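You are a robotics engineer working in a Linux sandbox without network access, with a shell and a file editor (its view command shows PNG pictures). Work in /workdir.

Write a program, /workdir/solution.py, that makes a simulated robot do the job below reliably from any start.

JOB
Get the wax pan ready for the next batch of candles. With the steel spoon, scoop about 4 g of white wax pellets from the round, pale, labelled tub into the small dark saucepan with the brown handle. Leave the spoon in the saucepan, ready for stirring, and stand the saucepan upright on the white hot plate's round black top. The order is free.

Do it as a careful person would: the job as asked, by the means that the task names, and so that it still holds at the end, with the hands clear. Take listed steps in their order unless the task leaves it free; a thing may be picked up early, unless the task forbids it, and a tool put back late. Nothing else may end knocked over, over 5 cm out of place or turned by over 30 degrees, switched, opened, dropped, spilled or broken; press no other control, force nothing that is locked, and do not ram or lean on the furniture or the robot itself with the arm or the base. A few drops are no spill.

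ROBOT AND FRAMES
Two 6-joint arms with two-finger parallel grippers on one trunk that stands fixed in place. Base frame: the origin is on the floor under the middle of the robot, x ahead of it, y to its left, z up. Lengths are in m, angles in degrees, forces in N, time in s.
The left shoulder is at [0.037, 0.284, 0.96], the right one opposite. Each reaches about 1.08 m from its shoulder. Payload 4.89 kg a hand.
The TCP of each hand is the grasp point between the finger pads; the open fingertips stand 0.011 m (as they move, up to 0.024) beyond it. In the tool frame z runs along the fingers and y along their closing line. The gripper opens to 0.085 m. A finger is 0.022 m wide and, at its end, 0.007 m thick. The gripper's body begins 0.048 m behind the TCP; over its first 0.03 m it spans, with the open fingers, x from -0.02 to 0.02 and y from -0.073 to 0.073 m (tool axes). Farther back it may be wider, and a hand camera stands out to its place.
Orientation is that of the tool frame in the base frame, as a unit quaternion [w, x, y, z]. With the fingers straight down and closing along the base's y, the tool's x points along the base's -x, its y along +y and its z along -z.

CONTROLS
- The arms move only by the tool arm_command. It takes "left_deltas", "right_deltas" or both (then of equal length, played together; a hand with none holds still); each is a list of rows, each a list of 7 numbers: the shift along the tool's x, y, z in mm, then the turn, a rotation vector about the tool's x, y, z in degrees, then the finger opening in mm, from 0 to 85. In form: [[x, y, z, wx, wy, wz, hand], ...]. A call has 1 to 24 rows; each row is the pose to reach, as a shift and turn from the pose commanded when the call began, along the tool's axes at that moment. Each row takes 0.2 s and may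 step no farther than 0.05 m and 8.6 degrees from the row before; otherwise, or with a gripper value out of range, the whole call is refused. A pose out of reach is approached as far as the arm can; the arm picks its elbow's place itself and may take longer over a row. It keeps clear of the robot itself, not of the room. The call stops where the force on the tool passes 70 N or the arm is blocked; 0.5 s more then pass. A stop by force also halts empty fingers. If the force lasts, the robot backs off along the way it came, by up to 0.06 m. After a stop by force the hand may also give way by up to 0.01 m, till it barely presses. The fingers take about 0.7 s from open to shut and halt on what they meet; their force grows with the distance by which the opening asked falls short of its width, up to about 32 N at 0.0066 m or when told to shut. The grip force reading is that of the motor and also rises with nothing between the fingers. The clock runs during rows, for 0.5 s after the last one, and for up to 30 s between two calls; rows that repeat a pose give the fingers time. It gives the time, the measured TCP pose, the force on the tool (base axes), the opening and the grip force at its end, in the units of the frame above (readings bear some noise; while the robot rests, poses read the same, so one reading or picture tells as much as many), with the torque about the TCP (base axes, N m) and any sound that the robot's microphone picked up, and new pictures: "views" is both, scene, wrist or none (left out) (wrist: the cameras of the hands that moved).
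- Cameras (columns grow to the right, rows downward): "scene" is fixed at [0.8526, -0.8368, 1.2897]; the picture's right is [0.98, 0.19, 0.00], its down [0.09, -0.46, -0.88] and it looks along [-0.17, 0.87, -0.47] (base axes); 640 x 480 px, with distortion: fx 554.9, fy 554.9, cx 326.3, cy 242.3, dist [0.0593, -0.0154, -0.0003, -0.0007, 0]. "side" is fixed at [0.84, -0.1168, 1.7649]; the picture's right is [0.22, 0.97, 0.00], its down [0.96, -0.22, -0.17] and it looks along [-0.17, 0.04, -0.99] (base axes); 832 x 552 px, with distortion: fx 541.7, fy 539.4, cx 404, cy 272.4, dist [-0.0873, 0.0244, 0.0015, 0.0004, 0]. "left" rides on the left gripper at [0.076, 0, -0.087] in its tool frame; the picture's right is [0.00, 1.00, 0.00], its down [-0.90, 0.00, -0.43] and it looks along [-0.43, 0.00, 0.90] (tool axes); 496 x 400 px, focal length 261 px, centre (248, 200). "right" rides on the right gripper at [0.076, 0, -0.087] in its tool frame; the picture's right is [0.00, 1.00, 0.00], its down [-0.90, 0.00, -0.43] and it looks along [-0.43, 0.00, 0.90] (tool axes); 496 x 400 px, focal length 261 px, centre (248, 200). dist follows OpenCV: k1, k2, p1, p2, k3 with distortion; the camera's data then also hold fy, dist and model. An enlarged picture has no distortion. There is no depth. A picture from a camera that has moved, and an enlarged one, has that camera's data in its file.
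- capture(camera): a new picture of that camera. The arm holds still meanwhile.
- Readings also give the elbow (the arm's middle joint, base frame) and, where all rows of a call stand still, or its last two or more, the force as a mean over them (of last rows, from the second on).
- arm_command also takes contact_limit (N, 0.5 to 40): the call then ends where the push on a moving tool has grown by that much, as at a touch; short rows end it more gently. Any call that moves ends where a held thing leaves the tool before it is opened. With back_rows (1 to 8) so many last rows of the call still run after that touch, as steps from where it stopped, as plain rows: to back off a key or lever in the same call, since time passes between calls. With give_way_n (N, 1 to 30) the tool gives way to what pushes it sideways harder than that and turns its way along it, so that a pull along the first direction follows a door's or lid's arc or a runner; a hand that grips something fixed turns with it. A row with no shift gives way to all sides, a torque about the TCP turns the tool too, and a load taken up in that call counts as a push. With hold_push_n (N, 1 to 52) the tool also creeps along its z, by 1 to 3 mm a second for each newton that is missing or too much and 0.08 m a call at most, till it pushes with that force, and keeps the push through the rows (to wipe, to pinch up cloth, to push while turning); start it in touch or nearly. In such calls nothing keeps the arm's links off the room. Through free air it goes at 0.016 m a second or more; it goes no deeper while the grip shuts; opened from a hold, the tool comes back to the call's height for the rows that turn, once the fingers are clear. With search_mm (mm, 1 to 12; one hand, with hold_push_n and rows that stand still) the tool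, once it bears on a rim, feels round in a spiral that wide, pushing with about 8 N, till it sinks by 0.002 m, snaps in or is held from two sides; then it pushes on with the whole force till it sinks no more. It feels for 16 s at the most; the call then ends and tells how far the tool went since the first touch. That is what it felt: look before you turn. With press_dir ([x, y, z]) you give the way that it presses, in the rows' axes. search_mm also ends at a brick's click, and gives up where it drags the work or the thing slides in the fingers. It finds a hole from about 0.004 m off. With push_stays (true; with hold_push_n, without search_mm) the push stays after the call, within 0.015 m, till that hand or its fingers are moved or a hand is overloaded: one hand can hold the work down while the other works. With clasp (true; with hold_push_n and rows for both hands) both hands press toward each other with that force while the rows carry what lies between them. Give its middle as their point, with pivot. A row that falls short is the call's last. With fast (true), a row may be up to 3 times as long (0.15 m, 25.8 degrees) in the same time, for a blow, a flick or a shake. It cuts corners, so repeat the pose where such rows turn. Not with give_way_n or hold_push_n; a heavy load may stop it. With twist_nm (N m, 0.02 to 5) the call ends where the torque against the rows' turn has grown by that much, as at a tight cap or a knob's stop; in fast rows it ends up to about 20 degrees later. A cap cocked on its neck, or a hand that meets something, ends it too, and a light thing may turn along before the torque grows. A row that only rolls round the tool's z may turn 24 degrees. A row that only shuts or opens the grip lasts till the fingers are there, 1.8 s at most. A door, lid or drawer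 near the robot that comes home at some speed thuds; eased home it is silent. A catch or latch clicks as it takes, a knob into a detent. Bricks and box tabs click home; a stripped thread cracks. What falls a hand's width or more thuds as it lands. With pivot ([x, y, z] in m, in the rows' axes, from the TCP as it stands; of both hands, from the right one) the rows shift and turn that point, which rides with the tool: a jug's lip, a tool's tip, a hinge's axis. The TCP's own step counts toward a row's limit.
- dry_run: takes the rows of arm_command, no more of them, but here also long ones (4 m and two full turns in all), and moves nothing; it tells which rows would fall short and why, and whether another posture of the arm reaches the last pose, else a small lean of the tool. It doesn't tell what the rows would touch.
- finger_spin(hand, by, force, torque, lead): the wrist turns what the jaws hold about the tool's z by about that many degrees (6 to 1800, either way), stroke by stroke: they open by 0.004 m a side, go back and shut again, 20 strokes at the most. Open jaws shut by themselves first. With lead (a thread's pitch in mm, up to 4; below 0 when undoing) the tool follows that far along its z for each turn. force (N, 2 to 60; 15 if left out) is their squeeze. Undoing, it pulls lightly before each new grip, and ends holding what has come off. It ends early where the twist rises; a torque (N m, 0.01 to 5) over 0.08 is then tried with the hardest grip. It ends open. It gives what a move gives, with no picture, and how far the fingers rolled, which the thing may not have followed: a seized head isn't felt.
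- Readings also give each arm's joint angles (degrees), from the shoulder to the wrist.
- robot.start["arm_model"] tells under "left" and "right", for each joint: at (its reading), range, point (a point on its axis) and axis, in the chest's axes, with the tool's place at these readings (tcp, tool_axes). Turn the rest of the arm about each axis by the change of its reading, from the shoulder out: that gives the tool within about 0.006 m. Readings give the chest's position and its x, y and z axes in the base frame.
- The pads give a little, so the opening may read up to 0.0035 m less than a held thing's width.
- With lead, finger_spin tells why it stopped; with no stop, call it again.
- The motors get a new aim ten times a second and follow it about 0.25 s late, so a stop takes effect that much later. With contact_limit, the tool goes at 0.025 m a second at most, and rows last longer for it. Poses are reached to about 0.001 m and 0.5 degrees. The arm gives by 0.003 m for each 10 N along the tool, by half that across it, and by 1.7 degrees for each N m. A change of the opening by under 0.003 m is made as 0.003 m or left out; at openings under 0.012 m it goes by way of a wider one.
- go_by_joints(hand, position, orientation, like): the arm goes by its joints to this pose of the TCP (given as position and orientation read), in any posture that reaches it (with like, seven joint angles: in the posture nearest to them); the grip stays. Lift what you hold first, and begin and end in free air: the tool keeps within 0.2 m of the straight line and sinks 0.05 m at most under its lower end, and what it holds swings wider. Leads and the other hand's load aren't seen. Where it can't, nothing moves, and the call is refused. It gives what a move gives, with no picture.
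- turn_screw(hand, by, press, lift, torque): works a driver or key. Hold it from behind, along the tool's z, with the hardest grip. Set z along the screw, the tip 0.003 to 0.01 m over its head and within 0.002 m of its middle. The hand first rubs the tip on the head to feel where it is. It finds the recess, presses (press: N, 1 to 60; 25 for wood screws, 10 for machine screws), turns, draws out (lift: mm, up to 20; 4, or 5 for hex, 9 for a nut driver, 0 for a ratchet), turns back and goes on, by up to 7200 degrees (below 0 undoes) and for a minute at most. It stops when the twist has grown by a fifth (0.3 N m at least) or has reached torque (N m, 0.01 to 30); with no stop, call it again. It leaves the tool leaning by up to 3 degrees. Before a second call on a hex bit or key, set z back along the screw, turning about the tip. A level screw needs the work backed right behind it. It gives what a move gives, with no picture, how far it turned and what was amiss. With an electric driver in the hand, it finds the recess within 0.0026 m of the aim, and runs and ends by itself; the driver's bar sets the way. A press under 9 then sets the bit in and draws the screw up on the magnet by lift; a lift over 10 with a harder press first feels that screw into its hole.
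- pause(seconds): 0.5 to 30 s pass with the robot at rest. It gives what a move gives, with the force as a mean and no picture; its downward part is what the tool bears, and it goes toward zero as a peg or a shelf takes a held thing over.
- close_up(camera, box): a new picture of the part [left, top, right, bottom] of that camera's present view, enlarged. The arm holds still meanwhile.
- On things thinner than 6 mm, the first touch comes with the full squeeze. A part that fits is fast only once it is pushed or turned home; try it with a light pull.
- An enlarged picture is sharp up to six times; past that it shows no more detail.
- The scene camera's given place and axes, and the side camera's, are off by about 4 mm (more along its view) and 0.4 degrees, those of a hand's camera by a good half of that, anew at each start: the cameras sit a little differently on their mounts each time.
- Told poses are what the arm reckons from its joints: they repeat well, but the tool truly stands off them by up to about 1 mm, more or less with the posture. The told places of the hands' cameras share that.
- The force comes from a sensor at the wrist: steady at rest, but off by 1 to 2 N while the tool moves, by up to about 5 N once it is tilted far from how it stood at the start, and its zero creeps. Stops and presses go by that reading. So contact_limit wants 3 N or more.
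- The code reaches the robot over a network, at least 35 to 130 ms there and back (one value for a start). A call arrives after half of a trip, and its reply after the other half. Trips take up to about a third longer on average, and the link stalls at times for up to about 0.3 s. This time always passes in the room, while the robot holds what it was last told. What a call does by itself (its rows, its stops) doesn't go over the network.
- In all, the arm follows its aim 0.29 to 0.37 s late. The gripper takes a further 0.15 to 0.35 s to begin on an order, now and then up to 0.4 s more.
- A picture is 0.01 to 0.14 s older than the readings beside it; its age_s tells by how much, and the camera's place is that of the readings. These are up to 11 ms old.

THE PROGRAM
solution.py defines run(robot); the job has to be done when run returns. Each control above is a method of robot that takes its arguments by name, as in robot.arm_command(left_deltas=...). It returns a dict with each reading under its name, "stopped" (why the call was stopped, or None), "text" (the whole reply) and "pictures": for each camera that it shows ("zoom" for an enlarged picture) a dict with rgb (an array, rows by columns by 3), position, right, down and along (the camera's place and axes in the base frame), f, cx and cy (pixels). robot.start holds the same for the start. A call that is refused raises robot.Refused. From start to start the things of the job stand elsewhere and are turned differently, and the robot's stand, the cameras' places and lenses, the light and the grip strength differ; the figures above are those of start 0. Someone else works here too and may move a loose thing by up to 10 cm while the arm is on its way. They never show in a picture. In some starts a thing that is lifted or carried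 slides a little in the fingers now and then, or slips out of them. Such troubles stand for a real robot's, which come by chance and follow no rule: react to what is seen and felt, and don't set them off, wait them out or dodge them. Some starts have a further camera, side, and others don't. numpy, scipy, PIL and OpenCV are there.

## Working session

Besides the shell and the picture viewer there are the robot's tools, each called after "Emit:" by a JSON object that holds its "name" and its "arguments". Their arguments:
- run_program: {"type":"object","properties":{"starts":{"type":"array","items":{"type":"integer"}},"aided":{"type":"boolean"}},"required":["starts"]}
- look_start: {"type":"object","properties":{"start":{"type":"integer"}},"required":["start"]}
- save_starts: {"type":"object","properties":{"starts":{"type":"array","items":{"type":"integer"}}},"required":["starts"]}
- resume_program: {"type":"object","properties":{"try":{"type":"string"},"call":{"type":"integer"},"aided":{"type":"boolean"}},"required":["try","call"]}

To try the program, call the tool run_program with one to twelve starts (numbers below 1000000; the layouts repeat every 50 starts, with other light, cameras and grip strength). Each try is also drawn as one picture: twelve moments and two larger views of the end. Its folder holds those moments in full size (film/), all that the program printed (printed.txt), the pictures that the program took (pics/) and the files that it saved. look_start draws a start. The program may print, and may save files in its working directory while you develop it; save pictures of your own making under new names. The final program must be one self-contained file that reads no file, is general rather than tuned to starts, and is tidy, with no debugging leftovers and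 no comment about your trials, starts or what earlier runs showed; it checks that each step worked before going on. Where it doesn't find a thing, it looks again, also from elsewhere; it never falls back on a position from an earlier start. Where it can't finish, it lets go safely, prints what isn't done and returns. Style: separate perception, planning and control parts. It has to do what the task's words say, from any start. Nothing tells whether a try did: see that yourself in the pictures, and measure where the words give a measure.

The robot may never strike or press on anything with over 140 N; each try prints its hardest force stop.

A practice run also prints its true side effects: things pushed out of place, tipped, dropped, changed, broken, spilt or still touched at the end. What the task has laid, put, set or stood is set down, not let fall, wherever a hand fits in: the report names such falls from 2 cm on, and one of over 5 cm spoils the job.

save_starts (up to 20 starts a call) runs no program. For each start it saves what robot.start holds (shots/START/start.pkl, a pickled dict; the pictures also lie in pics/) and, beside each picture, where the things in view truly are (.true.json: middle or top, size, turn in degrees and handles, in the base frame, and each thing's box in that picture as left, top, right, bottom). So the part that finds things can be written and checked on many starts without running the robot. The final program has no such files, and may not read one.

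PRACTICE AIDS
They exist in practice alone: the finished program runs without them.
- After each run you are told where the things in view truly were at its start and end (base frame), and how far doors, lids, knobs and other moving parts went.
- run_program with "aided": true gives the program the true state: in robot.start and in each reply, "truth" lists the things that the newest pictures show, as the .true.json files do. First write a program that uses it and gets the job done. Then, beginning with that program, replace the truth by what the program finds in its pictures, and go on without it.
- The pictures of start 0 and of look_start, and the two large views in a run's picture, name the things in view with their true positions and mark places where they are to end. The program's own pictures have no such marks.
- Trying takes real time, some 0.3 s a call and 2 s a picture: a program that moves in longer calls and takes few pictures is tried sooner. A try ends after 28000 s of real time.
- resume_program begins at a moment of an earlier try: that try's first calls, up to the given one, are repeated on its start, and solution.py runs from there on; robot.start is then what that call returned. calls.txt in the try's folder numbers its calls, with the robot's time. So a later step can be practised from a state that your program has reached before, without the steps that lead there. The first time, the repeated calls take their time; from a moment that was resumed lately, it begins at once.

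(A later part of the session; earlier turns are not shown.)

```bash
cd /workdir && ls && wc -l src/*.py && cat build.sh && cat devrun.py && cat brief.py
```

```text
aid.py
brief.py
build.sh
cal.py
dbg.py
dev.py
devrun.py
ed.py
geo.py
kin.py
lib0.py
m.py
mock.py
mont.py
mv.py
p1.py
p2.py
p3.py
pics
runs
shots
smoke.py
solution.py
src
start0
summ.py
t.py
t_find.py
t_heap.py
t_job.py
t_plan.py
t_spoon.py
t_surv.py
tmp
tr.py
truth.py
v.py
  111 src/a_geometry.py
   75 src/b_shapes.py
  380 src/c_perception.py
   70 src/d_reach.py
  422 src/e_planning.py
   90 src/f_control.py
  409 src/g_job.py
 1557 total
cd /workdir; cat src/[a-g]_*.py devrun.py "$@" > solution.py; python smoke.py 2 3

# ---- development wrapper
import pickle, traceback, time
T0=time.time(); CAP=5400
DEBUG=[]; TRACE=[]; LOG=[]; PICS=[]; TRUE={}
def log(*a): LOG.append(' '.join(str(np.round(x,4).tolist()) if isinstance(x,(np.ndarray,float)) else str(x) for x in a))
def true_frames(t):
    out={}
    if 'wax pan' in t:
        a=t['wax pan']; c=np.array(a['centre'])-0.0575*heading(a['yaw']); out['pan']=pose([c[0],c[1],c[2]-0.033],a['yaw'])
    if 'wax pellet tub' in t: out['tub']=pose([*t['wax pellet tub']['centre'][:2],TABLE])
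    if 'hot plate ring' in t: out['plate']=pose([*t['hot plate ring']['top'][:2],TABLE])
    if 'steel spoon' in t:
        a=t['steel spoon']; c=np.array(a['centre'])-0.060*heading(a['yaw']); out['spoon']=pose([c[0],c[1],TABLE],a['yaw']+180)@SPOON_LIE
    return out
class Spy:
    def __init__(s,robot):
        s.r=robot; s.start=dict(robot.start); s.start['pictures']={**{c:dict(rgb=np.zeros((400,496,3),np.uint8),f=260.7,cx=248,cy=200) for c in ('left','right')},**robot.start['pictures']}; s.Refused=robot.Refused; s.n=0; s.clock=0; s.note(robot.start)
    def note(s,rep):
        now={t['name']:t for t in rep.get('truth',[]) if t['name'] in ('wax pan','wax pellet tub','hot plate ring','steel spoon')}
        TRUE.update(now)
        for c,p in rep.get('pictures',{}).items():
            q=dict(p); q['rgb']=cv2.imencode('.png',p['rgb'])[1]; PICS.append(dict(call=s.n,cam=c,pic=q,truth=dict(TRUE)))
    def __getattr__(s,name):
        def call(**kw):
            if time.time()-T0>CAP: raise KeyError('real-time cap')
            rep=getattr(s.r,name)(**kw); s.n+=1; s.note(rep); s.last=rep; TRACE.append(dict(n=s.n,name=name,hand=[k[:-7] for k in kw if k.endswith('_deltas')],**{k:v for k,v in rep.items() if k.startswith(('left_','right_','clock','stopped','sound'))})); s.clock=rep.get('clock',s.clock)
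            extra=[l for l in rep['text'].split('\n') if l and not l.startswith(('left_','right_','chest','clock','pictures','picture','truth','saved')) and 'joints allow' not in l and 'as much as was asked' not in l]
            if name=='arm_command' and extra: log('   [%d t=%s]'%(s.n,rep.get('clock')),' | '.join(extra)[:260])
            return rep
        return call
def fr(f): return None if f is None else ' '.join('%.1f'%x for x in (*(place(f)*1000),*Rotation.from_matrix(f[:3,:3]).as_euler('ZYX',degrees=True)))
def hook(owner,name,after=None,before=None):
    get=(lambda:globals()[name]) if owner is None else (lambda:getattr(owner,name))
    old=get()
    def new(*a,**k):
        if before: before(*a,**k)
        r=old(*a,**k)
        if after: after(r,*a,**k)
        return r
    globals().__setitem__(name,new) if owner is None else setattr(owner,name,new)
hook(None,'fit_outline',lambda r,*a:DEBUG.append(r[1]))
hook(None,'track',lambda r,n,v,g,*a:log('  track',n,'agree %.2f'%DEBUG[-1],None if r is None else ((place(r)-place(g))*1000).round(1),'true',None if r is None or n not in true_frames(TRUE) else ((place(r)-place(true_frames(TRUE)[n]))*1000).round(1)))
hook(None,'find',lambda r,n,v:log('  find',n,fr(r),'best agree %.2f'%max(DEBUG+[0]),'true',fr(true_frames(TRUE).get(n))),lambda *a:DEBUG.clear())
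for m in [m for m in vars(Job) if not m.startswith('_') and m not in ('go','stand_back','sight','undone','hover','tip_spoon','weigh','pinch','pan_in_hand','survey_views','leave','free_hands','make_room','work','stage_pan','dose','take_spoon')]:
    hook(Job,m,None,lambda j,*a,m=m,**k:log('[%d t=%d r=%d]'%(SPY.n,SPY.clock,time.time()-T0),m,*[x for x in a if isinstance(x,(float,str))]))
hook(Bowl,'grams',lambda r,b,e:log('  [%d] WEIGH %.2f agree %.2f'%(SPY.n,r,b.agreement),fr(b.frame)))
hook(Job,'pinch',lambda r,j,arm,*a:log('  gap',arm.gap))
hook(Arm,'feel',lambda r,arm,goal,*a:log('  feel',r,((place(arm.pose)-place(goal))*1000).round(1)))
hook(Planner,'scoop_yaw',lambda r,p,u,d:log('  yaw',r,'drift',(d*1000).round()))
hook(None,'fit_spoon',lambda r,*a:log('  SPOON',fr(r[0]),'agree %.2f'%r[1],a[2:],'steel spoon' in TRUE and (((transform(r[0],np.array([[-0.060,0,-0.003]]))[0]-TRUE['steel spoon']['centre'])*1000).round().tolist(),TRUE['steel spoon'].get('tilt'))))
hook(Job,'pan_in_hand',lambda r,j,h:log('  inhand',fr(CARRYING_GRIP@inverse(r)),'%.2f'%DEBUG[-1]))
hook(None,'shedding_pitch',lambda r,*a:log('  pitch',r))
hook(Setback,'__init__',lambda r,s,*a:log('SETBACK',*a[:2])); hook(Stuck,'__init__',lambda r,s,*a:log('STUCK',*a,[(f.name,f.lineno) for f in traceback.extract_stack()[5:-2] if f.name!='new']))
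main=run
def run(robot):
    spy=Spy(robot); globals()['SPY']=spy
    try: main(spy)
    except Exception: log(traceback.format_exc()); print('CRASH',traceback.format_exc()[-200:])
    finally:
        open('log.txt','w').write('\n'.join(LOG)+'\n'); pickle.dump(PICS,open('pics.pkl','wb')); pickle.dump(TRACE,open('trace.pkl','wb'))
import sys,glob,re
for d in sorted(glob.glob(f'/workdir/runs/{sys.argv[1]}_start*'),key=lambda s:int(s.split('start')[1])):
    if len(sys.argv)>2 and d.split('start')[1] not in sys.argv[2:]: continue
    o=[];n=0
    for l in open(d+'/log.txt'):
        w=l.split()
        if not w: continue
        if l.startswith('['):
            if w[3] not in('recover','survey','leave','near_spoon','pinch_neck'): o.append(f'{w[3][:6]}@{w[0][1:]}')
            last=w[2]
        elif 'WEIGH' in l: o.append(f'W{w[2]}({float(w[6]):.0f},{float(w[7])-885:.0f},p{float(w[9]):.0f},r{float(w[10]):.0f})')
        elif 'stopped in' in l: o.append(f'<{w[0][1:]} {w[1][:-1]} row{w[5]} {" ".join(w[8:13])}>')
        elif l.startswith('   ['): o.append(l.strip()[:120])
        elif w[0]=='gap': o.append('g%.1f'%(float(w[1])*1000))
        elif w[0] in('pitch','lift'): o.append('%.3g'%float(w[1]))
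        elif w[0]=='SETBACK':
            o.append('!'+w[1]+'-'+w[-1]); n+=1
            if n>3: break
        elif w[0]=='STUCK': o.append(l.strip()[:130]); break
    print(d.split('start')[1]+':',' '.join(o),last)
```

```bash
cd /workdir && cat src/g_job.py
```

```text
# =============================================================================
# The job
# =============================================================================

GRAMS = 4.0


def needed(plan, what):
    if plan is None:
        raise Stuck('found no way to ' + what)
    return plan


class Job:
    """The steps of the job. Each keeps its progress here, so that work can go on after a setback."""

    def __init__(self, robot):
        self.robot = robot
        self.things, self.arms = {}, {}
        self.plan = Planner(robot.start, self.things)
        self.arms.update({side: Arm(robot, side, self.arms) for side in OTHER})
        self.left, self.right = self.arms['left'], self.arms['right']
        self.tub_home = self.station = self.empty_bowl = self.camera_bias = None
        self.strokes = []
        self.load = self.poured = self.steepest = 0.0
        self.pan_staged = self.spoon_laid = self.pan_placed = False

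    def work(self):
        self.survey()
        if not (self.spoon_laid or self.right.holding):
            self.locate_spoon()
            if self.poured and stands_in(self.things['spoon'], self.things['pan']):
                self.reseat_spoon()
            else:
                self.make_room()
                self.take_spoon()
        if not self.poured:
            self.dose()
        if not self.spoon_laid:
            self.serve()
        self.carry_pan()

    def undone(self):
        steps = {'the pellets in the pan': self.poured, 'the spoon in the pan': self.spoon_laid,
                 'the pan on the hot plate': self.pan_placed}
        return [step for step, done in steps.items() if not done]

    # ---- Moving and looking ------------------------------------------------

    def go(self, arm, goal):
        level = bool(arm.holding and self.load)
        path = self.plan.transit(arm.side, arm.pose, goal, arm.opening, arm.other.pose, level)
        arm.follow(needed(path, f'move the {arm.side} arm'))

    def stand_back(self, arm):
        """Take an arm out of the other one's way; with the spoon it stays over the table."""
        goal = self.station[0] @ self.plan.spoon_hold if arm.holding else self.plan.rest(arm.side, arm.pose)
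        if apart(arm.pose, goal) > 0.02:
            self.go(arm, goal)

    def survey(self):
        """Find the things on the table, looking from further places while one is missing."""
        names = [name for name in OUTLINES if name != 'spoon' or not (self.right.holding or self.spoon_laid)]
        for turn in range(4):
            missing = [name for name in names if name not in self.things]
            if not missing:
                return
            if turn == 3:
                raise Stuck('found no ' + ' and no '.join(missing))
            views = self.survey_views(turn)
            if self.plan.table is None:
                self.plan.table = table_outline(views)
            found = {name: find(name, views) for name in (missing if turn else names)}
            self.things.update({name: frame for name, frame in found.items() if frame is not None})

    def survey_views(self, turn):
        views = []
        for arm in self.arms.values():
            if not arm.holding:
                self.stand_back(arm.other)
                for frame in self.plan.survey_poses(arm.side)[turn]:
                    self.go(arm, frame)
                    views.append(arm.look())
        fixed = [camera for camera in self.robot.start['pictures'] if turn and camera not in OTHER]
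        return views + [View(self.robot.capture(camera=camera)['pictures'][camera], False) for camera in fixed]

    def sight(self, arm, name):
        """Check with a hand's camera that a thing is still there, and take its exact place."""
        seen = track(name, arm.look(), self.things[name])
        if seen is None:
            raise Setback(name, 'is no longer in its place')
        self.things[name] = seen
        return seen

    def pinch(self, arm, name, least, most):
        """Shut the fingers and check that what they hold is as wide as it should be."""
        opening = arm.opening
        arm.grip(0)
        if not least < arm.gap < most:
            arm.grip(opening)
            arm.straight(arm.pose @ pose((0, 0, -0.07)), 0.02)
            raise Setback(name, 'was not between the fingers', place(arm.pose @ pose((0, 0, 0.1))))
        arm.holding = name

    def leave(self, arm, opening):
        arm.grip(opening)
        arm.straight(raised(arm.pose, 0.08), 0.02)

    # ---- Taking the spoon --------------------------------------------------

    def locate_spoon(self):
        """Look at the spoon from three sides and take its full pose."""
        middle = place(self.things['spoon'] @ SPOON_MIDDLE)
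        arm = self.right if middle[1] < 0.1 else self.left
        self.stand_back(arm.other)
        views = []
        for frame in needed(self.plan.viewpoints(arm.side, middle, arm.pose, arm.other.pose, 0.08), 'see the spoon'):
            self.go(arm, frame)
            views.append(arm.look())
        for anywhere, least in ((False, 0.65), (True, 0.42)):
            spoon, agreement = fit_spoon(views, self.things['spoon'], anywhere)
            if agreement > least:
                self.things['spoon'] = spoon
                return
        raise Setback('spoon', 'is not where it should be')

    def take_spoon(self):
        """The left hand offers the spoon to the right one; where it can't, the spoon is laid elsewhere first."""
        for _ in range(4):
            offer = self.plan.offering(self.things['spoon'])
            if offer:
                return self.hand_over(*offer)
            self.park_spoon()
            self.locate_spoon()
        raise Stuck('there is no room to take the spoon by its handle')

    def pinch_edges(self, arm, grip):
        """Feel down over the spoon and pinch it. Returns its pose, and the tool's in its frame."""
        self.stand_back(arm.other)
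        arm.opening = SPOON_OPENING
        self.go(arm, raised(grounded(self.things['spoon'] @ grip), 0.09))
        spoon = self.sight(arm, 'spoon')
        goal = grounded(spoon @ grip)
        arm.follow(through([arm.pose, raised(goal, 0.06), raised(goal, 0.014)], 0.02))
        arm.feel(raised(goal, -0.006), 3.5)
        height = arm.pose[2, 3] - goal[2, 3]
        if height > 0.004:
            raise Setback('spoon', 'could not be reached', place(goal))
        arm.straight(raised(goal, height + 0.001))
        self.pinch(arm, 'spoon', 0.006, 0.018)
        del self.things['spoon']
        return spoon, inverse(spoon) @ arm.pose

    def park_spoon(self):
        side, grip, way = needed(self.plan.parking(self.things['spoon']), 'lay the spoon within reach')
        arm = self.arms[side]
        hold = self.pinch_edges(arm, grip)[1]
        goal = grounded(way[-1] @ hold)
        arm.follow(through([arm.pose, way[1] @ hold, way[2] @ hold, raised(goal, 0.01)], 0.015))
        arm.feel(goal, 3.5)
        self.leave(arm, SPOON_OPENING)
        self.things['spoon'] = way[-1]

    def hand_over(self, grip, offered):
        left, right = self.left, self.right
        station = needed(self.plan.inspection(), 'look into the spoon')
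        hold = self.pinch_edges(left, grip)[1]
        left.follow(through([left.pose, raised(left.pose, 0.008), offered @ hold], 0.008, 5))
        right.opening = SPOON_OPENING
        self.go(right, offered @ FIRM_GRIP @ pose((0, 0, -0.07)))
        if left.gap < 0.006:
            raise Setback('spoon', 'twisted in the fingers', place(offered @ SPOON_MIDDLE))
        right.straight(offered @ FIRM_GRIP, 0.012)
        self.pinch(right, 'spoon', 0.001, 0.006)
        self.plan.spoon_hold, self.station, self.empty_bowl = FIRM_GRIP, station, None
        left.grip(SPOON_OPENING)
        left.straight(left.pose @ pose((0, 0, -0.06)), 0.02)
        self.stand_back(left)
        right.straight(raised(right.pose, 0.1), 0.02)

    def put_spoon_down(self):
        """Stand the bowl on bare table and let the handle slide off the opened fingers."""
        arm, spoon = self.right, self.station[0]
        self.stand_back(arm)
        arm.straight(raised(arm.pose, -0.08), 0.02)
        arm.feel(raised(arm.pose, -0.03), 3.5)
        arm.grip(SPOON_OPENING)
        arm.straight(arm.pose @ pose((0, 0, -0.07)), 0.008)
        return place(spoon @ SPOON_MIDDLE)

    # ---- Dosing ------------------------------------------------------------

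    def dose(self):
        """Get the right load on the spoon: scoop while it is too small, shed over the tub while too large."""
        for attempt in range(16):
            self.weigh()
            if abs(self.load - GRAMS) < min(0.25 + 0.05 * attempt, 0.7):
                return
            if self.load > GRAMS:
                self.shed(shedding_pitch(GRAMS / self.load, self.steepest))
            else:
                self.scoop()
        raise Stuck('the right amount of pellets would not stay on the spoon')

    def weigh(self):
        """Show the spoon to the left camera: measure its load and how it lies in the fingers."""
        spoon, eyes = self.station
        self.go(self.right, spoon @ self.plan.spoon_hold)
        views = []
        for eye in eyes:
            self.go(self.left, eye)
            views.append(self.left.close_up(place(spoon @ pose((-0.012, 0, 0))), 0.12))
        expected = self.right.pose @ inverse(self.plan.spoon_hold)
        bowl = Bowl(views, expected)
        if bowl.agreement < 0.35:
            self.shed(SHED[-1][2])
            raise Setback('spoon', 'lay badly in the fingers', self.put_spoon_down())
        if self.empty_bowl is None:
            offset = place(bowl.frame @ pose(SPOON_PINCH)) - place(expected @ pose(SPOON_PINCH))
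            self.empty_bowl, self.camera_bias = bowl, np.clip(offset, -0.004, 0.004)
        self.plan.spoon_hold = inverse(shifted(bowl.frame, -self.camera_bias)) @ self.right.pose
        self.load = bowl.grams(self.empty_bowl)

    def hover(self, name, yaw):
        """Hold the spoon over the tub or the pan. Returns how far that stands from where it was thought."""
        before = self.things[name]
        self.stand_back(self.left)
        self.go(self.right, self.plan.over(before, yaw))
        return place(self.sight(self.right, name)) - place(before)

    def scoop(self):
        drift = np.zeros(3) if self.tub_home is None else place(self.things['tub']) - self.tub_home
        yaw = needed(self.plan.scoop_yaw(self.strokes, drift), 'scoop')
        self.hover('tub', yaw)
        if self.tub_home is None:
            self.tub_home = place(self.things['tub'])
        self.strokes.append(yaw)
        self.load, self.steepest = GRAMS, 0.0
        for path in self.plan.scoop(yaw):
            self.right.follow(path)
        self.hover('tub', yaw)

    def shed(self, pitch):
        yaw, path = needed(self.plan.shedding(pitch), 'tip the spoon over the tub')
        path = shifted(path, self.hover('tub', yaw))
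        self.steepest = pitch
        self.right.follow(path)
        self.right.follow(path[::-1])

    def serve(self):
        """Turn the spoon over low in the pan, turn it back and leave it leaning on the rim."""
        arm = self.right
        self.stage_pan()
        yaw, paths = needed(self.plan.serving(self.things['pan']), 'empty the spoon into the pan')
        offset = self.hover('pan', yaw)
        pour, lay, way_back = (shifted(path, offset) for path in paths)
        self.poured, self.load = self.poured + self.load, 0.0
        arm.follow(pour)
        arm.follow(lay)
        arm.grip(SPOON_OPENING)
        self.things['spoon'], self.spoon_laid = arm.pose @ inverse(self.plan.spoon_hold), True
        arm.follow(way_back)

    def reseat_spoon(self):
        """Set a spoon that fell into the pan properly against the rim, away from the pan's handle."""
        side, grip, swing = needed(self.plan.reseating(self.things['spoon']), 'reach the spoon in the pan')
        arm, axis = self.arms[side], place(self.things['pan'])
        spoon, hold = self.pinch_edges(arm, grip)
        lifted = [swung(raised(spoon, 0.008), axis, angle) for angle in np.linspace(0, swing, 9)]
        spoon = swung(spoon, axis, swing)
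        arm.follow(through(lifted, 0.008) @ hold)
        arm.feel(spoon @ hold, 3.5)
        self.leave(arm, SPOON_OPENING)
        self.things['spoon'], self.spoon_laid = spoon, True

    # ---- The pan -----------------------------------------------------------

    def make_room(self):
        """While both hands are free, put the pan where it leaves some play and doesn't bar the spoon's way."""
        if not self.pan_staged:
            self.stage_pan(0.012, self.plan.spoon_lane())
            self.pan_staged = True

    def stage_pan(self, play=0.0, lane=NO_SOLID):
        """Slide and turn the pan on the table, if the arms can't do the rest where it stands."""
        pan, filled = self.things['pan'], self.spoon_laid
        if self.plan.pan_fits(pan, filled, play, lane):
            return
        slide = self.plan.pan_slide(filled, self.right.pose if self.right.holding else None, lane)
        if slide is None and play:
            return self.stage_pan()
        side, grip, path = needed(slide, 'bring the pan within reach')
        arm = self.arms[side]
        self.stand_back(arm.other)
        arm.opening = PAN_OPENING
        self.go(arm, raised(pan @ grip, 0.08))
        seen = turned_to_handle(arm.look(), pan)
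        if seen is None or abs(wrap(yaw_of(seen) - yaw_of(pan))) > 6:
            raise Setback('pan', 'is no longer in its place')
        self.take_handle(arm, pan @ grip)
        arm.follow(path @ grip)
        self.things['pan'] = path[-1]
        self.leave(arm, PAN_OPENING)

    def take_handle(self, arm, goal):
        arm.straight(raised(goal, 0.04), 0.02)
        if arm.feel(goal, 5):
            raise Setback('pan', 'could not be reached')
        self.pinch(arm, 'pan', 0.012, 0.024)

    def carry_pan(self):
        """The left hand carries the pan by its handle while the right camera watches the hot plate."""
        arm = self.left
        self.stage_pan()
        yaw = needed(self.plan.carry_yaw(self.things['pan']), 'carry the pan')
        goal = self.plan.carry(self.things['pan'], yaw)[-1]
        watch = self.plan.viewpoints('right', place(goal), self.right.pose, goal @ CARRYING_GRIP)
        self.go(self.right, needed(watch, 'see the hot plate')[0])
        arm.opening = PAN_OPENING
        self.go(arm, raised(self.things['pan'] @ CARRYING_GRIP, 0.05))
        pan = self.sight(arm, 'pan')
        self.take_handle(arm, pan @ CARRYING_GRIP)
        self.sight(self.right, 'plate')
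        standing = self.pan_in_hand(CARRYING_GRIP)
        hold = inverse(pan) @ arm.pose
        bias = hold @ inverse(standing)
        for stage in range(1, 5):
            arm.straight(self.plan.carry(pan, yaw)[stage] @ hold, 0.015, 4)
            hold = bias @ self.pan_in_hand(inverse(bias) @ hold)
            if stage == 3:
                self.check_plate(pan @ hold)
        goal = self.plan.carry(pan, yaw)[-1]
        arm.straight(raised(goal, 0.012) @ hold, 0.008, 3)
        if not arm.feel(raised(goal, -0.012) @ hold, 4):
            raise Stuck('the pan did not meet the hot plate')
        self.leave(arm, PAN_OPENING)
        self.check_result(goal, goal @ inverse(pan) @ self.things['spoon'])

    def pan_in_hand(self, hold):
        """The left tool's pose in the frame of the pan it holds, as its camera shows that."""
        arm = self.left
        seen, agreement = fit_outline([arm.look()], OUTLINES['pan'], arm.pose @ inverse(hold), (9, 9, 15, 0, 5, 2))
        return inverse(seen) @ arm.pose if agreement > LEAST_AGREEMENT['pan'] else hold

    def check_plate(self, way_back):
        try:
            self.sight(self.right, 'plate')
        except Setback:
            self.left.straight(raised(way_back, self.left.pose[2, 3] - way_back[2, 3]), 0.015, 4)
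            raise

    def check_result(self, pan, spoon):
        views = [arm.look() for arm in self.arms.values()]
        self.pan_placed = any(track('pan', view, pan) is not None for view in views)
        spoon, agreement = fit_spoon(views, spoon)
        self.spoon_laid = agreement > 0.25 and stands_in(spoon, pan)

    # ---- Trouble -----------------------------------------------------------

    def recover(self, setback):
        """Forget what was known of the thing and take the hands clear, ready to look again."""
        self.things.pop(setback.name, None)
        if setback.name == 'tub':
            self.tub_home = None
        if setback.name == 'spoon':
            self.load, self.station = 0.0, None
            self.plan.necks.reverse()
            if setback.near is not None:
                self.things['spoon'] = pose((*setback.near[:2], TABLE)) @ SPOON_LIE @ inverse(SPOON_MIDDLE)
        self.free_hands()

    def free_hands(self):
        """Set down straight below what is held from above, and lift low hands."""
        for arm in self.arms.values():
            if arm.holding and not (arm is self.right and self.station):
                arm.feel(raised(arm.pose, -0.11), 4)
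                self.leave(arm, PAN_OPENING)
            if arm.pose[2, 3] < TABLE + 0.13:
                arm.straight(raised(arm.pose, TABLE + 0.14 - arm.pose[2, 3]), 0.02)

    def let_go(self):
        self.free_hands()
        if self.right.holding:
            if self.load:
                self.shed(SHED[-1][2])
            self.put_spoon_down()
            self.free_hands()


def run(robot):
    job = Job(robot)
    try:
        for _ in range(10):
            try:
                job.work()
                break
            except Setback as setback:
                print(f'{setback}; looking again.')
                job.recover(setback)
    except (Stuck, Setback, robot.Refused) as trouble:
        print(f'Stopping: {trouble}.')
    try:
        job.let_go()
    except (Stuck, Setback, robot.Refused) as trouble:
        print(f'Could not take the hands clear: {trouble}.')
    if job.undone():
        print('Not done: ' + '; '.join(job.undone()) + '.')
    else:
        print(f'Done, with about {job.poured:.1f} g of pellets.')
```

```bash
cd /workdir && cat src/e_planning.py
```

```text
SPOON_OPENING, PAN_OPENING, WIDE_OPEN = 0.026, 0.045, 0.085
LOW, HIGH = 0.012, 0.09
OTHER = {'left': 'right', 'right': 'left'}

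# Upright cylinders (x, y, radius, height) that cover each thing, in its own frame.
SOLIDS = {
    'tub': [(0, 0, 0.056, TUB_HEIGHT)],
    'pan': [(0, 0, 0.05, PAN_HEIGHT)] + [(x, 0, 0.014, 0.066) for x in np.arange(0.06, 0.17, 0.02)],
    'plate': [(0, 0, 0.105, PLATE_HEIGHT)],
    'spoon': [(0, 0, 0.024, 0.002)] + [(-x, 0, 0.011, 0.004) for x in np.arange(0.035, 0.15, 0.015)],
}
NO_SOLID = np.array([[9.0, 9.0, 0, 0]])

# Ways of the spoon's tip: distance past the vessel's middle, height over the table, pitch.
CARRYING_PITCH = 27
STROKE = [(-0.005, 0.04, 60), (0.005, 0.012, 58), (0.038, 0.013, 43), (0.041, 0.03, 33),
          (0.042, 0.05, CARRYING_PITCH), (0.03, 0.11, CARRYING_PITCH)]
SHED = [(0.015, 0.12, CARRYING_PITCH), (0.012, 0.084, 35), (0, 0.076, 60), (-0.005, 0.075, 80)]
DIP = [(0.02, 0.1, CARRYING_PITCH), (0.022, 0.05, 30), (0.022, 0.026, 33)]
LAY = [DIP[-1], (0.033, 0.02, 37), (0.033, 0.007, 33)]


def solids_of(name, frames):
    """A thing's cylinders (x, y, radius, top) in the base frame, for one pose or several."""
    shape = np.array(SOLIDS[name])
    tops = transform(frames, shape[:, [0, 1, 3]])
    radii = np.broadcast_to(shape[:, 2], tops.shape[:-1])
    return np.stack([tops[..., 0], tops[..., 1], radii, tops[..., 2]], -1).reshape(-1, 4)


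def plan_gap(a, b):
    """The least distance between two sets of cylinders, seen from above."""
    return (length(a[:, None, :2] - b[:, :2]) - a[:, None, 2] - b[:, 2]).min()


def ball_gap(a, b):
    """The least distance between two sets of balls."""
    a, b = a[..., :, None, :], b[..., None, :, :]
    return (length(a[..., :3] - b[..., :3]) - a[..., 3] - b[..., 3]).min()


# Off the table the spoon can only be pinched by the edges of its neck, where it may twist. For the work,
# the left hand tilts it up that way and the right one takes the handle's flat faces from behind.
FIRM_GRIP = pose((-0.096, 0, -0.003), pitch=80.5) @ pose((0, 0, -0.0235), yaw=90)


def edge_grip(spoon, at, lean=0, roll=0, turn=0):
    """The tool in the spoon's frame, pinching the edges from above at this x."""
    spot = pose((at, 0, np.interp(at, SPOON_EDGE[:, 0], SPOON_EDGE[:, 2])), roll=180 * face_down(spoon) + roll)
    return spot @ pose(pitch=-lean, roll=180) @ pose((0, 0, -0.011), turn)


def grounded(frame):
    """The tool's pose, raised if its fingertips, opened for the spoon, would be below the table top."""
    corners = np.array(list(product((-0.011, 0.011), (-0.02, 0.02), (0.023,))))
    return raised(frame, max(0, TABLE - transform(frame, corners)[:, 2].min()))


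def lies_flat(spoon):
    return abs(pitch_of(spoon)) < 12 and spoon[2, 3] < TABLE + 0.02


def stands_in(spoon, pan):
    return length((place(spoon) - place(pan))[:2]) < PAN_RADIUS and spoon[2, 3] < pan[2, 3] + PAN_HEIGHT


def sliding_grip(lean, flipped):
    """The tool in the pan's frame, pinching the handle from above."""
    return pose(handle_point(0.1) + 0.004 * UP, pitch=lean) @ DOWN @ pose(yaw=180 * flipped)


CARRYING_GRIP = pose(handle_point(0.084), pitch=58) @ DOWN @ pose((0, 0, -0.002))


def tip_frames(vessel, yaw, way):
    """Poses of the spoon's tip along a way through a tub or pan."""
    return [pose(place(vessel) + out * heading(yaw) + height * UP, yaw, pitch) for out, height, pitch in way]


def shedding_pitch(share, steepest):
    """A pitch at which this share of a full load or more stays on the spoon, beyond the steepest it has borne."""
    return max(np.interp(share, (0.7, 0.9), (47, 43)), steepest + 4)


def camera_poses(eye, target, slopes):
    """Tool poses, all round the line of sight, that show the target at these slopes in the picture."""
    sight = unit(target - eye)
    for slope, roll in product(slopes, range(0, 360, 15)):
        aim = Rotation.align_vectors([sight], [unit(np.r_[slope, 1] @ CAMERA_AXES)])[0]
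        frame = pose(eye)
        frame[:3, :3] = (Rotation.from_rotvec(sight * roll, degrees=True) * aim).as_matrix()
        yield frame @ inverse(CAMERA)


def orbited(frame, target, by):
    """The tool's pose after a turn about the target that shifts its camera by about this much."""
    sight = place(frame @ CAMERA) - target
    turn = pose(target)
    turn[:3, :3] = Rotation.align_vectors([unit(sight + by)], [unit(sight)])[0].as_matrix()
    return turn @ shifted(frame, -target)


class Planner:
    """Chooses grips and paths that the arms reach and that keep clear of the things and of each other."""

    def __init__(self, start, things):
        self.reach = {side: Reach(start, side) for side in OTHER}
        self.things = things
        self.table = None
        self.spoon_hold = FIRM_GRIP
        self.necks = [-0.044, -0.056]

    # ---- Clearance ---------------------------------------------------------

    def solids(self, *skipped):
        return np.concatenate([NO_SOLID] + [
            solids_of(name, frame) for name, frame in self.things.items() if name not in skipped])

    def on_table(self, point):
        return cv2.pointPolygonTest(self.table, (float(point[0]), float(point[1])), True)

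    def balls(self, side, path, opening):
        hand = hand_balls(opening)
        radii = np.broadcast_to(hand[:, 3:], (len(path), len(hand), 1))
        placed = np.concatenate([transform(path, hand[:, :3]), radii], -1)
        return np.concatenate([placed, self.reach[side].solve(path)[1]], 1)

    def clearance(self, side, path, opening, *skipped, other=None):
        """The least distance of the arm from what it must not touch; nearness to its own limits counts too."""
        path, reach = np.asarray(path), self.reach[side]
        balls = self.balls(side, path, opening)
        limits = [reach.slack(reach.solve(path)[0]) / 500, 3 * ball_gap(balls[:, :-5], balls[:, -3:]) - 0.007]
        balls, solids = balls.reshape(-1, 4), self.solids(*skipped)
        aside = np.maximum(length(balls[:, None, :2] - solids[:, :2]) - solids[:, 2], 0)
        above = np.maximum(balls[:, None, 2] - solids[:, 3], 0)
        bulky = balls[balls[:, 3] > 0.014]
        gaps = [*limits, np.hypot(aside, above) - balls[:, 3:], bulky[:, 2] - bulky[:, 3] - TABLE]
        if other is not None:
            gaps.append(ball_gap(balls, self.balls(OTHER[side], other[None], PAN_OPENING)) - 0.02)
        return min(gap.min() for gap in gaps)

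    def clear(self, *args, margin=0.008, **options):
        return self.clearance(*args, **options) >= margin

    # ---- Moves through free air --------------------------------------------

    def transit(self, side, a, b, opening, other, level=False):
        """A clear path from a to b, over the things if need be; level keeps a held spoon from swaying."""
        reach = self.reach[side]
        join = (lambda p, q: through([p, q], 0.025, 6)) if level else reach.swing
        room = max(self.clearance(side, [a], opening, other=other), -0.015)
        room = min(room, max(self.clearance(side, [b], opening, other=other), 0)) - 0.004
        for margin, height, pull in product((0.02, 0.008), (0, 0.2, 0.27, 0.34), (0, 0.15, 0.3)):
            tops = [raised(end, max(0, TABLE + height - end[2, 3])) for end in (a, b)]
            inner = [shifted(top, pull * (reach.base - place(top)) * (1, 1, 0)) for top in tops]
            stops = [a, tops[0], *inner, tops[1], b]
            legs = [join(p, q)[1:] for p, q in zip(stops, stops[1:]) if not np.allclose(p, q)]
            path = np.concatenate([a[None], *legs])
            if self.clear(side, path, opening, other=other, margin=min(margin, room)):
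                return path
        return None

    def rest(self, side, now):
        """A pose out of the way on the arm's own side, with the wrist rolled as it is now."""
        reach = self.reach[side]
        spot = reach.base * (1, 1.4, 1) + (0.46, 0, 0.14)
        roll = np.clip(reach.solve(now[None])[0][0, 5], -140, 140)
        options = [pose(spot, yaw) @ DOWN for yaw in range(0, 360, 10)]
        return min(options, key=lambda frame: abs(reach.solve(frame[None])[0][0, 5] - roll))

    def survey_poses(self, side):
        """High poses from which a hand's camera sees the table, in pairs for its near and far part."""
        out = np.sign(self.reach[side].base[1])
        return [[pose((x + ahead, y * out, 1.26), pitch=pitch) @ DOWN @ inverse(CAMERA)
                 for ahead, pitch in ((0, 8), (0.065, -10))] for x, y in ((0.66, 0.19), (0.66, 0.38), (0.58, 0.04))]

    def viewpoints(self, side, target, near, other, spread=0.0):
        """Three poses, this far around one spot, that look down on the target; little wrist roll from near."""
        reach, options = self.reach[side], []
        roll = reach.solve(near[None])[0][0, 5]
        home = bearing(reach.base - target)
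        for back in np.array([0.18, 0.24, 0.3, 0.36]) - 2 * spread:
            eye = target + 0.28 * UP + back * heading(home)
            options += [(back + abs(reach.solve(frame[None])[0][0, 5] - roll) / 600, frame)
                        for frame in camera_poses(eye, target, [(0, -0.33)])]
        rounds = ([orbited(frame, target, spread * heading(home + way)) for way in (120, 0, -120)]
                  for frame in cheapest(options))
        return first(frames for frames in rounds if self.clear(side, frames, WIDE_OPEN, other=other, margin=0.015))

    # ---- The spoon ---------------------------------------------------------

    def can_pick(self, side, tool):
        path = through([raised(grounded(tool), 0.09), grounded(tool)], 0.02)
        return self.clear(side, path, SPOON_OPENING, 'spoon', margin=0.005)

    def offering(self, spoon, leans=(0, 15, -15)):
        """The left hand's grip on the lying spoon, and the tilted pose in which the right one can take it."""
        for lean in leans if lies_flat(spoon) else ():
            grip = edge_grip(spoon, self.necks[0], lean)
            if not self.can_pick('left', spoon @ grip):
                continue
            for pitch, turn in product((35, 50), (0, -20, 20)):
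                tilt = (pitch - 19, 180) if face_down(spoon) else (pitch, 0)
                offered = pose((*spoon[:2, 3], TABLE + 0.027), yaw_of(spoon) + turn, *tilt)
                taking = [offered @ FIRM_GRIP @ pose((0, 0, -back)) for back in (0, 0.07)]
                taking += [raised(frame, 0.1) for frame in taking]
                giving = [offered @ grip @ pose((0, 0, -back)) for back in (0.005, 0.07)]
                if all(self.clear(side, path, SPOON_OPENING, 'spoon') for side, path in zip(OTHER, (giving, taking))):
                    return grip, offered
        return None

    def parking(self, spoon):
        """Hand, grip and the spoon's way to bare table from which the left hand can offer it."""
        picks = []
        for side, turn in product(('right', 'left'), (0, 180)):
            grips = (edge_grip(spoon, at, lean, roll, turn) for roll, lean, at in product(
                (0, 7, -7, 14, -14), (0, 15, -15, 30, -30), self.necks + [-0.08, -0.1, -0.12]))
            grip = first(grip for grip in grips if self.can_pick(side, spoon @ grip))
            picks += [] if grip is None else [(side, grip)]
        ways = self.parking_ways(spoon)
        for leans, play in (((0,), 0.012), ((0, 15, -15), 0.006)):
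            for way in ways:
                if all(self.offering(way[-1] @ pose((0, off, 0), roll=roll), leans)
                       for off, roll in product((-play, play), (-5, 5))):
                    for side, grip in picks:
                        path = [grounded(frame @ grip) for frame in through(way[1:], 0.02)]
                        if self.clear(side, path, SPOON_OPENING, 'spoon', margin=0.005):
                            return side, grip, way
        return None

    def parking_ways(self, spoon):
        """The spoon's ways to places on bare table: first those that stay low, clear of things and of the edge."""
        others, flat, plate = self.solids('spoon'), lies_flat(spoon), place(self.things['plate'])
        room = min(0.012, plan_gap(solids_of('spoon', spoon), others) - 0.002)
        lying = spoon if flat else raised(SPOON_LIE, TABLE) @ pose(roll=180 * face_down(spoon))
        options = []
        for x, y, yaw in product(np.arange(0.56, plate[0] - 0.07, 0.02), np.arange(-0.3, plate[1] + 0.23, 0.03),
                                 (40, 65, 90, 115)):
            spot = pose((x, y, lying[2, 3]), yaw, pitch_of(lying), roll_of(lying))
            shape = solids_of('spoon', spot)
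            inside = min(map(self.on_table, shape))
            if inside > 0.035 and plan_gap(shape, others) > 0.02:
                low = flat and plan_gap(solids_of('spoon', through([spoon, spot], 0.02)), others) > room
                cost = apart(spot, spoon) / 2 + abs(yaw - 80) / 600 - 3 * min(inside, 0.1)
                options += [(cost + 4 * height, [spoon, raised(spoon, height), raised(spot, height), spot])
                            for height in ((LOW, HIGH) if low else (HIGH,))]
        return cheapest(options)

    def spoon_lane(self):
        """The stretch of table that the spoon needs for a low way, if only the pan bars that."""
        def low_way():
            parking = self.parking(spoon)
            return parking[2] if parking and apart(*parking[2][:2]) < 2 * LOW else None

        spoon = self.things['spoon']
        if self.offering(spoon) or low_way():
            return NO_SOLID
        pan = self.things.pop('pan')
        way = low_way()
        self.things['pan'] = pan
        return np.r_[solids_of('spoon', through(way, 0.02)), [[*place(way[-1] @ SPOON_MIDDLE)[:2], 0.06, 0]]] if way else NO_SOLID

    def by_tip(self, frames, step=0.01, turn=5.0):
        """The tool's path that takes the held spoon's tip through the frames."""
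        return through(frames, step, turn) @ inverse(SPOON_TIP) @ self.spoon_hold

    def over(self, vessel, yaw):
        """The tool's pose with the spoon above a vessel, whose rim its camera then sees."""
        return self.by_tip(tip_frames(vessel, yaw, [(0.015, 0.135, CARRYING_PITCH)]))[0]

    def scoop(self, yaw):
        """The way down into the tub and the stroke through the pellets."""
        tub = self.things['tub']
        down = [STROKE[-1], (STROKE[0][0], 0.07, STROKE[0][2]), STROKE[0]]
        return (self.by_tip(tip_frames(tub, yaw, down), 0.015, 8),
                self.by_tip(tip_frames(tub, yaw, STROKE), 0.005, 3))

    def scoop_yaw(self, used, drift):
        """A direction through fresh pellets in which the tub, dragged along a little, stays near its place."""
        def cost(yaw):
            stale = sum(max(0, 1 - abs(yaw - old) / 70) for old in used)
            return stale + drift @ heading(yaw) / 0.015 + abs(yaw - 110) / 300

        yaws = [yaw for yaw in range(-30, 151, 15) if length(drift + 0.012 * heading(yaw)) < 0.042]
        return first(yaw for yaw in sorted(yaws, key=cost) if self.clear(
            'right', [self.over(self.things['tub'], yaw), *np.concatenate(self.scoop(yaw))], 0.01, 'tub'))

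    def shedding(self, pitch):
        """The spoon's direction, and the path that tips it this far over the tub."""
        tub, full = self.things['tub'], np.array(SHED)
        pitches = np.r_[full[full[:, 2] < pitch, 2], pitch]
        way = np.stack([np.interp(pitches, full[:, 2], column) for column in full.T], -1)
        paths = ((yaw, self.by_tip(tip_frames(tub, yaw, way), 0.01, 4)) for yaw in (90, 110, 70, 50, 130))
        return first((yaw, path) for yaw, path in paths
                     if self.clear('right', [self.over(tub, yaw), *path], 0.01, 'tub'))

    def serving(self, pan):
        """The spoon's direction, its handle well away from the pan's, and the paths that turn it over
        inside the pan, stand it against the rim and take the hand back."""
        yaws = [yaw for yaw in (75, 90, 60, 105, 45, 30, 120) if abs(wrap(yaw - yaw_of(pan))) < 100]
        for yaw, way in product(yaws, (1, -1)):
            dip = tip_frames(pan, yaw, DIP)
            turned = dip[-1] @ pose(roll=140 * way)
            lay = self.by_tip([turned] + tip_frames(pan, yaw, LAY), 0.006, 8.4)
            paths = self.by_tip(dip + [turned], 0.012, 8.4), lay, through([lay[-1], lay[-1] @ pose((0, 0, -0.08))], 0.02)
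            if self.clear('right', [self.over(pan, yaw), *np.concatenate(paths)], SPOON_OPENING, 'pan', 'spoon'):
                return yaw, paths
        return None

    def reseating(self, spoon):
        """Hand, grip and the turn about the pan's axis that takes the spoon in it away from the pan's handle."""
        pan = self.things['pan']
        across = wrap(yaw_of(spoon) - yaw_of(pan))
        swing = np.clip(across, -100, 100) - across
        for at, lean, side, turn in product((-0.1, -0.12), (0, 15, 30, -15), ('right', 'left'), (0, 180)):
            tool = spoon @ edge_grip(spoon, at, lean, turn=turn)
            path = [swung(tool, place(pan), angle) for angle in np.linspace(0, swing, 9)]
            if self.clear(side, [raised(tool, 0.09), *path, raised(path[-1], 0.08)], SPOON_OPENING, 'pan', 'spoon'):
                return side, inverse(spoon) @ tool, swing
        return None

    def inspection(self):
        """Where to hold the spoon over bare table, and three poses of the left hand that look into its bowl."""
        solids, tub = self.solids('spoon'), place(self.things['tub'])

        def cost(spot):
            behind = np.array([[spot[0], spot[1] - 0.06, 0.055, 0], [spot[0], spot[1] - 0.13, 0.03, 0]])
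            bare = min(plan_gap(behind, solids), *(self.on_table(disc) - disc[2] for disc in behind), 0.015)
            return length(spot - tub) - 6 * bare

        spots = [np.array([x, y, TABLE + 0.12]) for x, y in product(
            np.arange(0.54, 0.86, 0.02), np.arange(-0.3, 0.2, 0.02))]
        for spot in sorted(spots, key=cost):
            spoon = pose(spot, 90, CARRYING_PITCH)
            hand = spoon @ self.spoon_hold
            eyes = self.clear('right', [hand], 0.01, margin=0.012) and self.inspecting_poses(spot, hand)
            if eyes:
                return spoon, eyes
        return None

    def inspecting_poses(self, spot, other):
        reach = self.reach['left']
        middles = camera_poses(spot + (0, 0.085, 0.18), spot, [(0, -0.33), (0.3, -0.33), (-0.3, -0.33)])
        options = [(abs(reach.solve(middle[None])[0][0, 5]), [shifted(middle, (x, 0, 0)) for x in (-0.035, 0, 0.035)])
                   for middle in middles]
        return first(row for row in cheapest(options) if self.clear('left', row, WIDE_OPEN, other=other))

    # ---- The pan -----------------------------------------------------------

    def carry_yaw(self, pan):
        """The handle's direction on the hot plate, if the left hand can carry the pan there."""
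        return first(yaw for yaw in sorted(range(70, 250, 5), key=lambda yaw: abs(wrap(yaw - yaw_of(pan))))
                     if self.clear('left', through(self.carry(pan, yaw), 0.04) @ CARRYING_GRIP, PAN_OPENING,
                                   'pan', 'spoon'))

    def carry(self, pan, yaw):
        """The pan's poses: where it stands, just off the table, lifted, beside the hot plate, above it and on it."""
        goal = pose(place(self.things['plate']) + PLATE_HEIGHT * UP, yaw)
        way = through([raised(pan, goal[2, 3] + 0.025 - pan[2, 3]), raised(goal, 0.025)], 0.01)
        beside = way[np.abs(apart(way, way[-1]) - 0.14).argmin()]
        return [pan, raised(pan, LOW), way[0], beside, way[-1], goal]

    def pan_fits(self, pan, filled, play=0.0, lane=NO_SOLID):
        """Whether the remaining steps can be done with the pan here, or up to play off it."""
        if plan_gap(solids_of('pan', pan), lane) < 0.03:
            return False
        for off in ((play, play, 0), (play, -play, 0), (0, 0, 0)):
            moved = shifted(pan, off)
            if not filled and self.serving(moved) is None:
                return False
            if self.carry_yaw(moved) is None:
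                return False
        return True

    def pan_slide(self, filled, busy, lane):
        """Hand, grip and the pan's path along the table to a place where the rest can be done.

        busy is the pose of the right hand, if that holds the spoon.
        """
        pan, plate = self.things['pan'], place(self.things['plate'])
        goals = [pose((x, y, TABLE), yaw) for x, y, yaw in product(
            np.arange(0.56, plate[0] - 0.14, 0.02), np.arange(-0.12, 0.3, 0.02), (95, 110, 125))]
        goals.sort(key=lambda goal: apart(goal, pan) + abs(yaw_of(goal) - 110) / 400)
        others = self.solids('pan', *['spoon'] * filled)
        for play, goal in product((0.02, 0.01, 0.004), goals):
            if (self.on_table(place(goal)) > 0.06 + play and plan_gap(solids_of('pan', goal), others) > 0.03 + play
                    and self.pan_fits(goal, filled, play, lane)):
                slide = self.slide_to(goal, filled, busy)
                if slide:
                    return slide
        return None

    def slide_to(self, goal, filled, busy):
        pan, sides = self.things['pan'], list(OTHER) if busy is None else ['left']
        others = self.solids('pan', *['spoon'] * filled)
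        room = min(0.025, plan_gap(solids_of('pan', pan), others) - 0.002)
        edge = min(0.065, self.on_table(place(pan)) - 0.002)
        short = wrap(yaw_of(goal) - yaw_of(pan))
        turntables = [place(pan), place(goal)] + [
            place(pan) + far * heading(way) for far in (0.05, 0.1, 0.16) for way in range(0, 360, 45)]
        for spot, turn in product(turntables, (short, short - np.copysign(360, short))):
            turning = [pose(spot, yaw_of(pan) + share * turn) for share in np.linspace(0, 1, 4)]
            path = through([pan, *turning, goal], 0.01, 5)
            if self.on_table(spot) < edge or plan_gap(solids_of('pan', path), others) < room:
                continue
            for lean, side, flipped in product((0, 20, -20), sides, (False, True)):
                grip = sliding_grip(lean, flipped)
                hand = [raised(pan @ grip, 0.08), *(path @ grip), raised(goal @ grip, 0.08)]
                if self.clear(side, hand, PAN_OPENING, 'pan', 'spoon', other=busy):
                    return side, grip, path
        return None


def first(options):
    return next(iter(options), None)


def cheapest(options):
    """The second parts of (cost, option) pairs, by rising cost."""
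    return [option for _, option in sorted(options, key=lambda pair: pair[0])]
```

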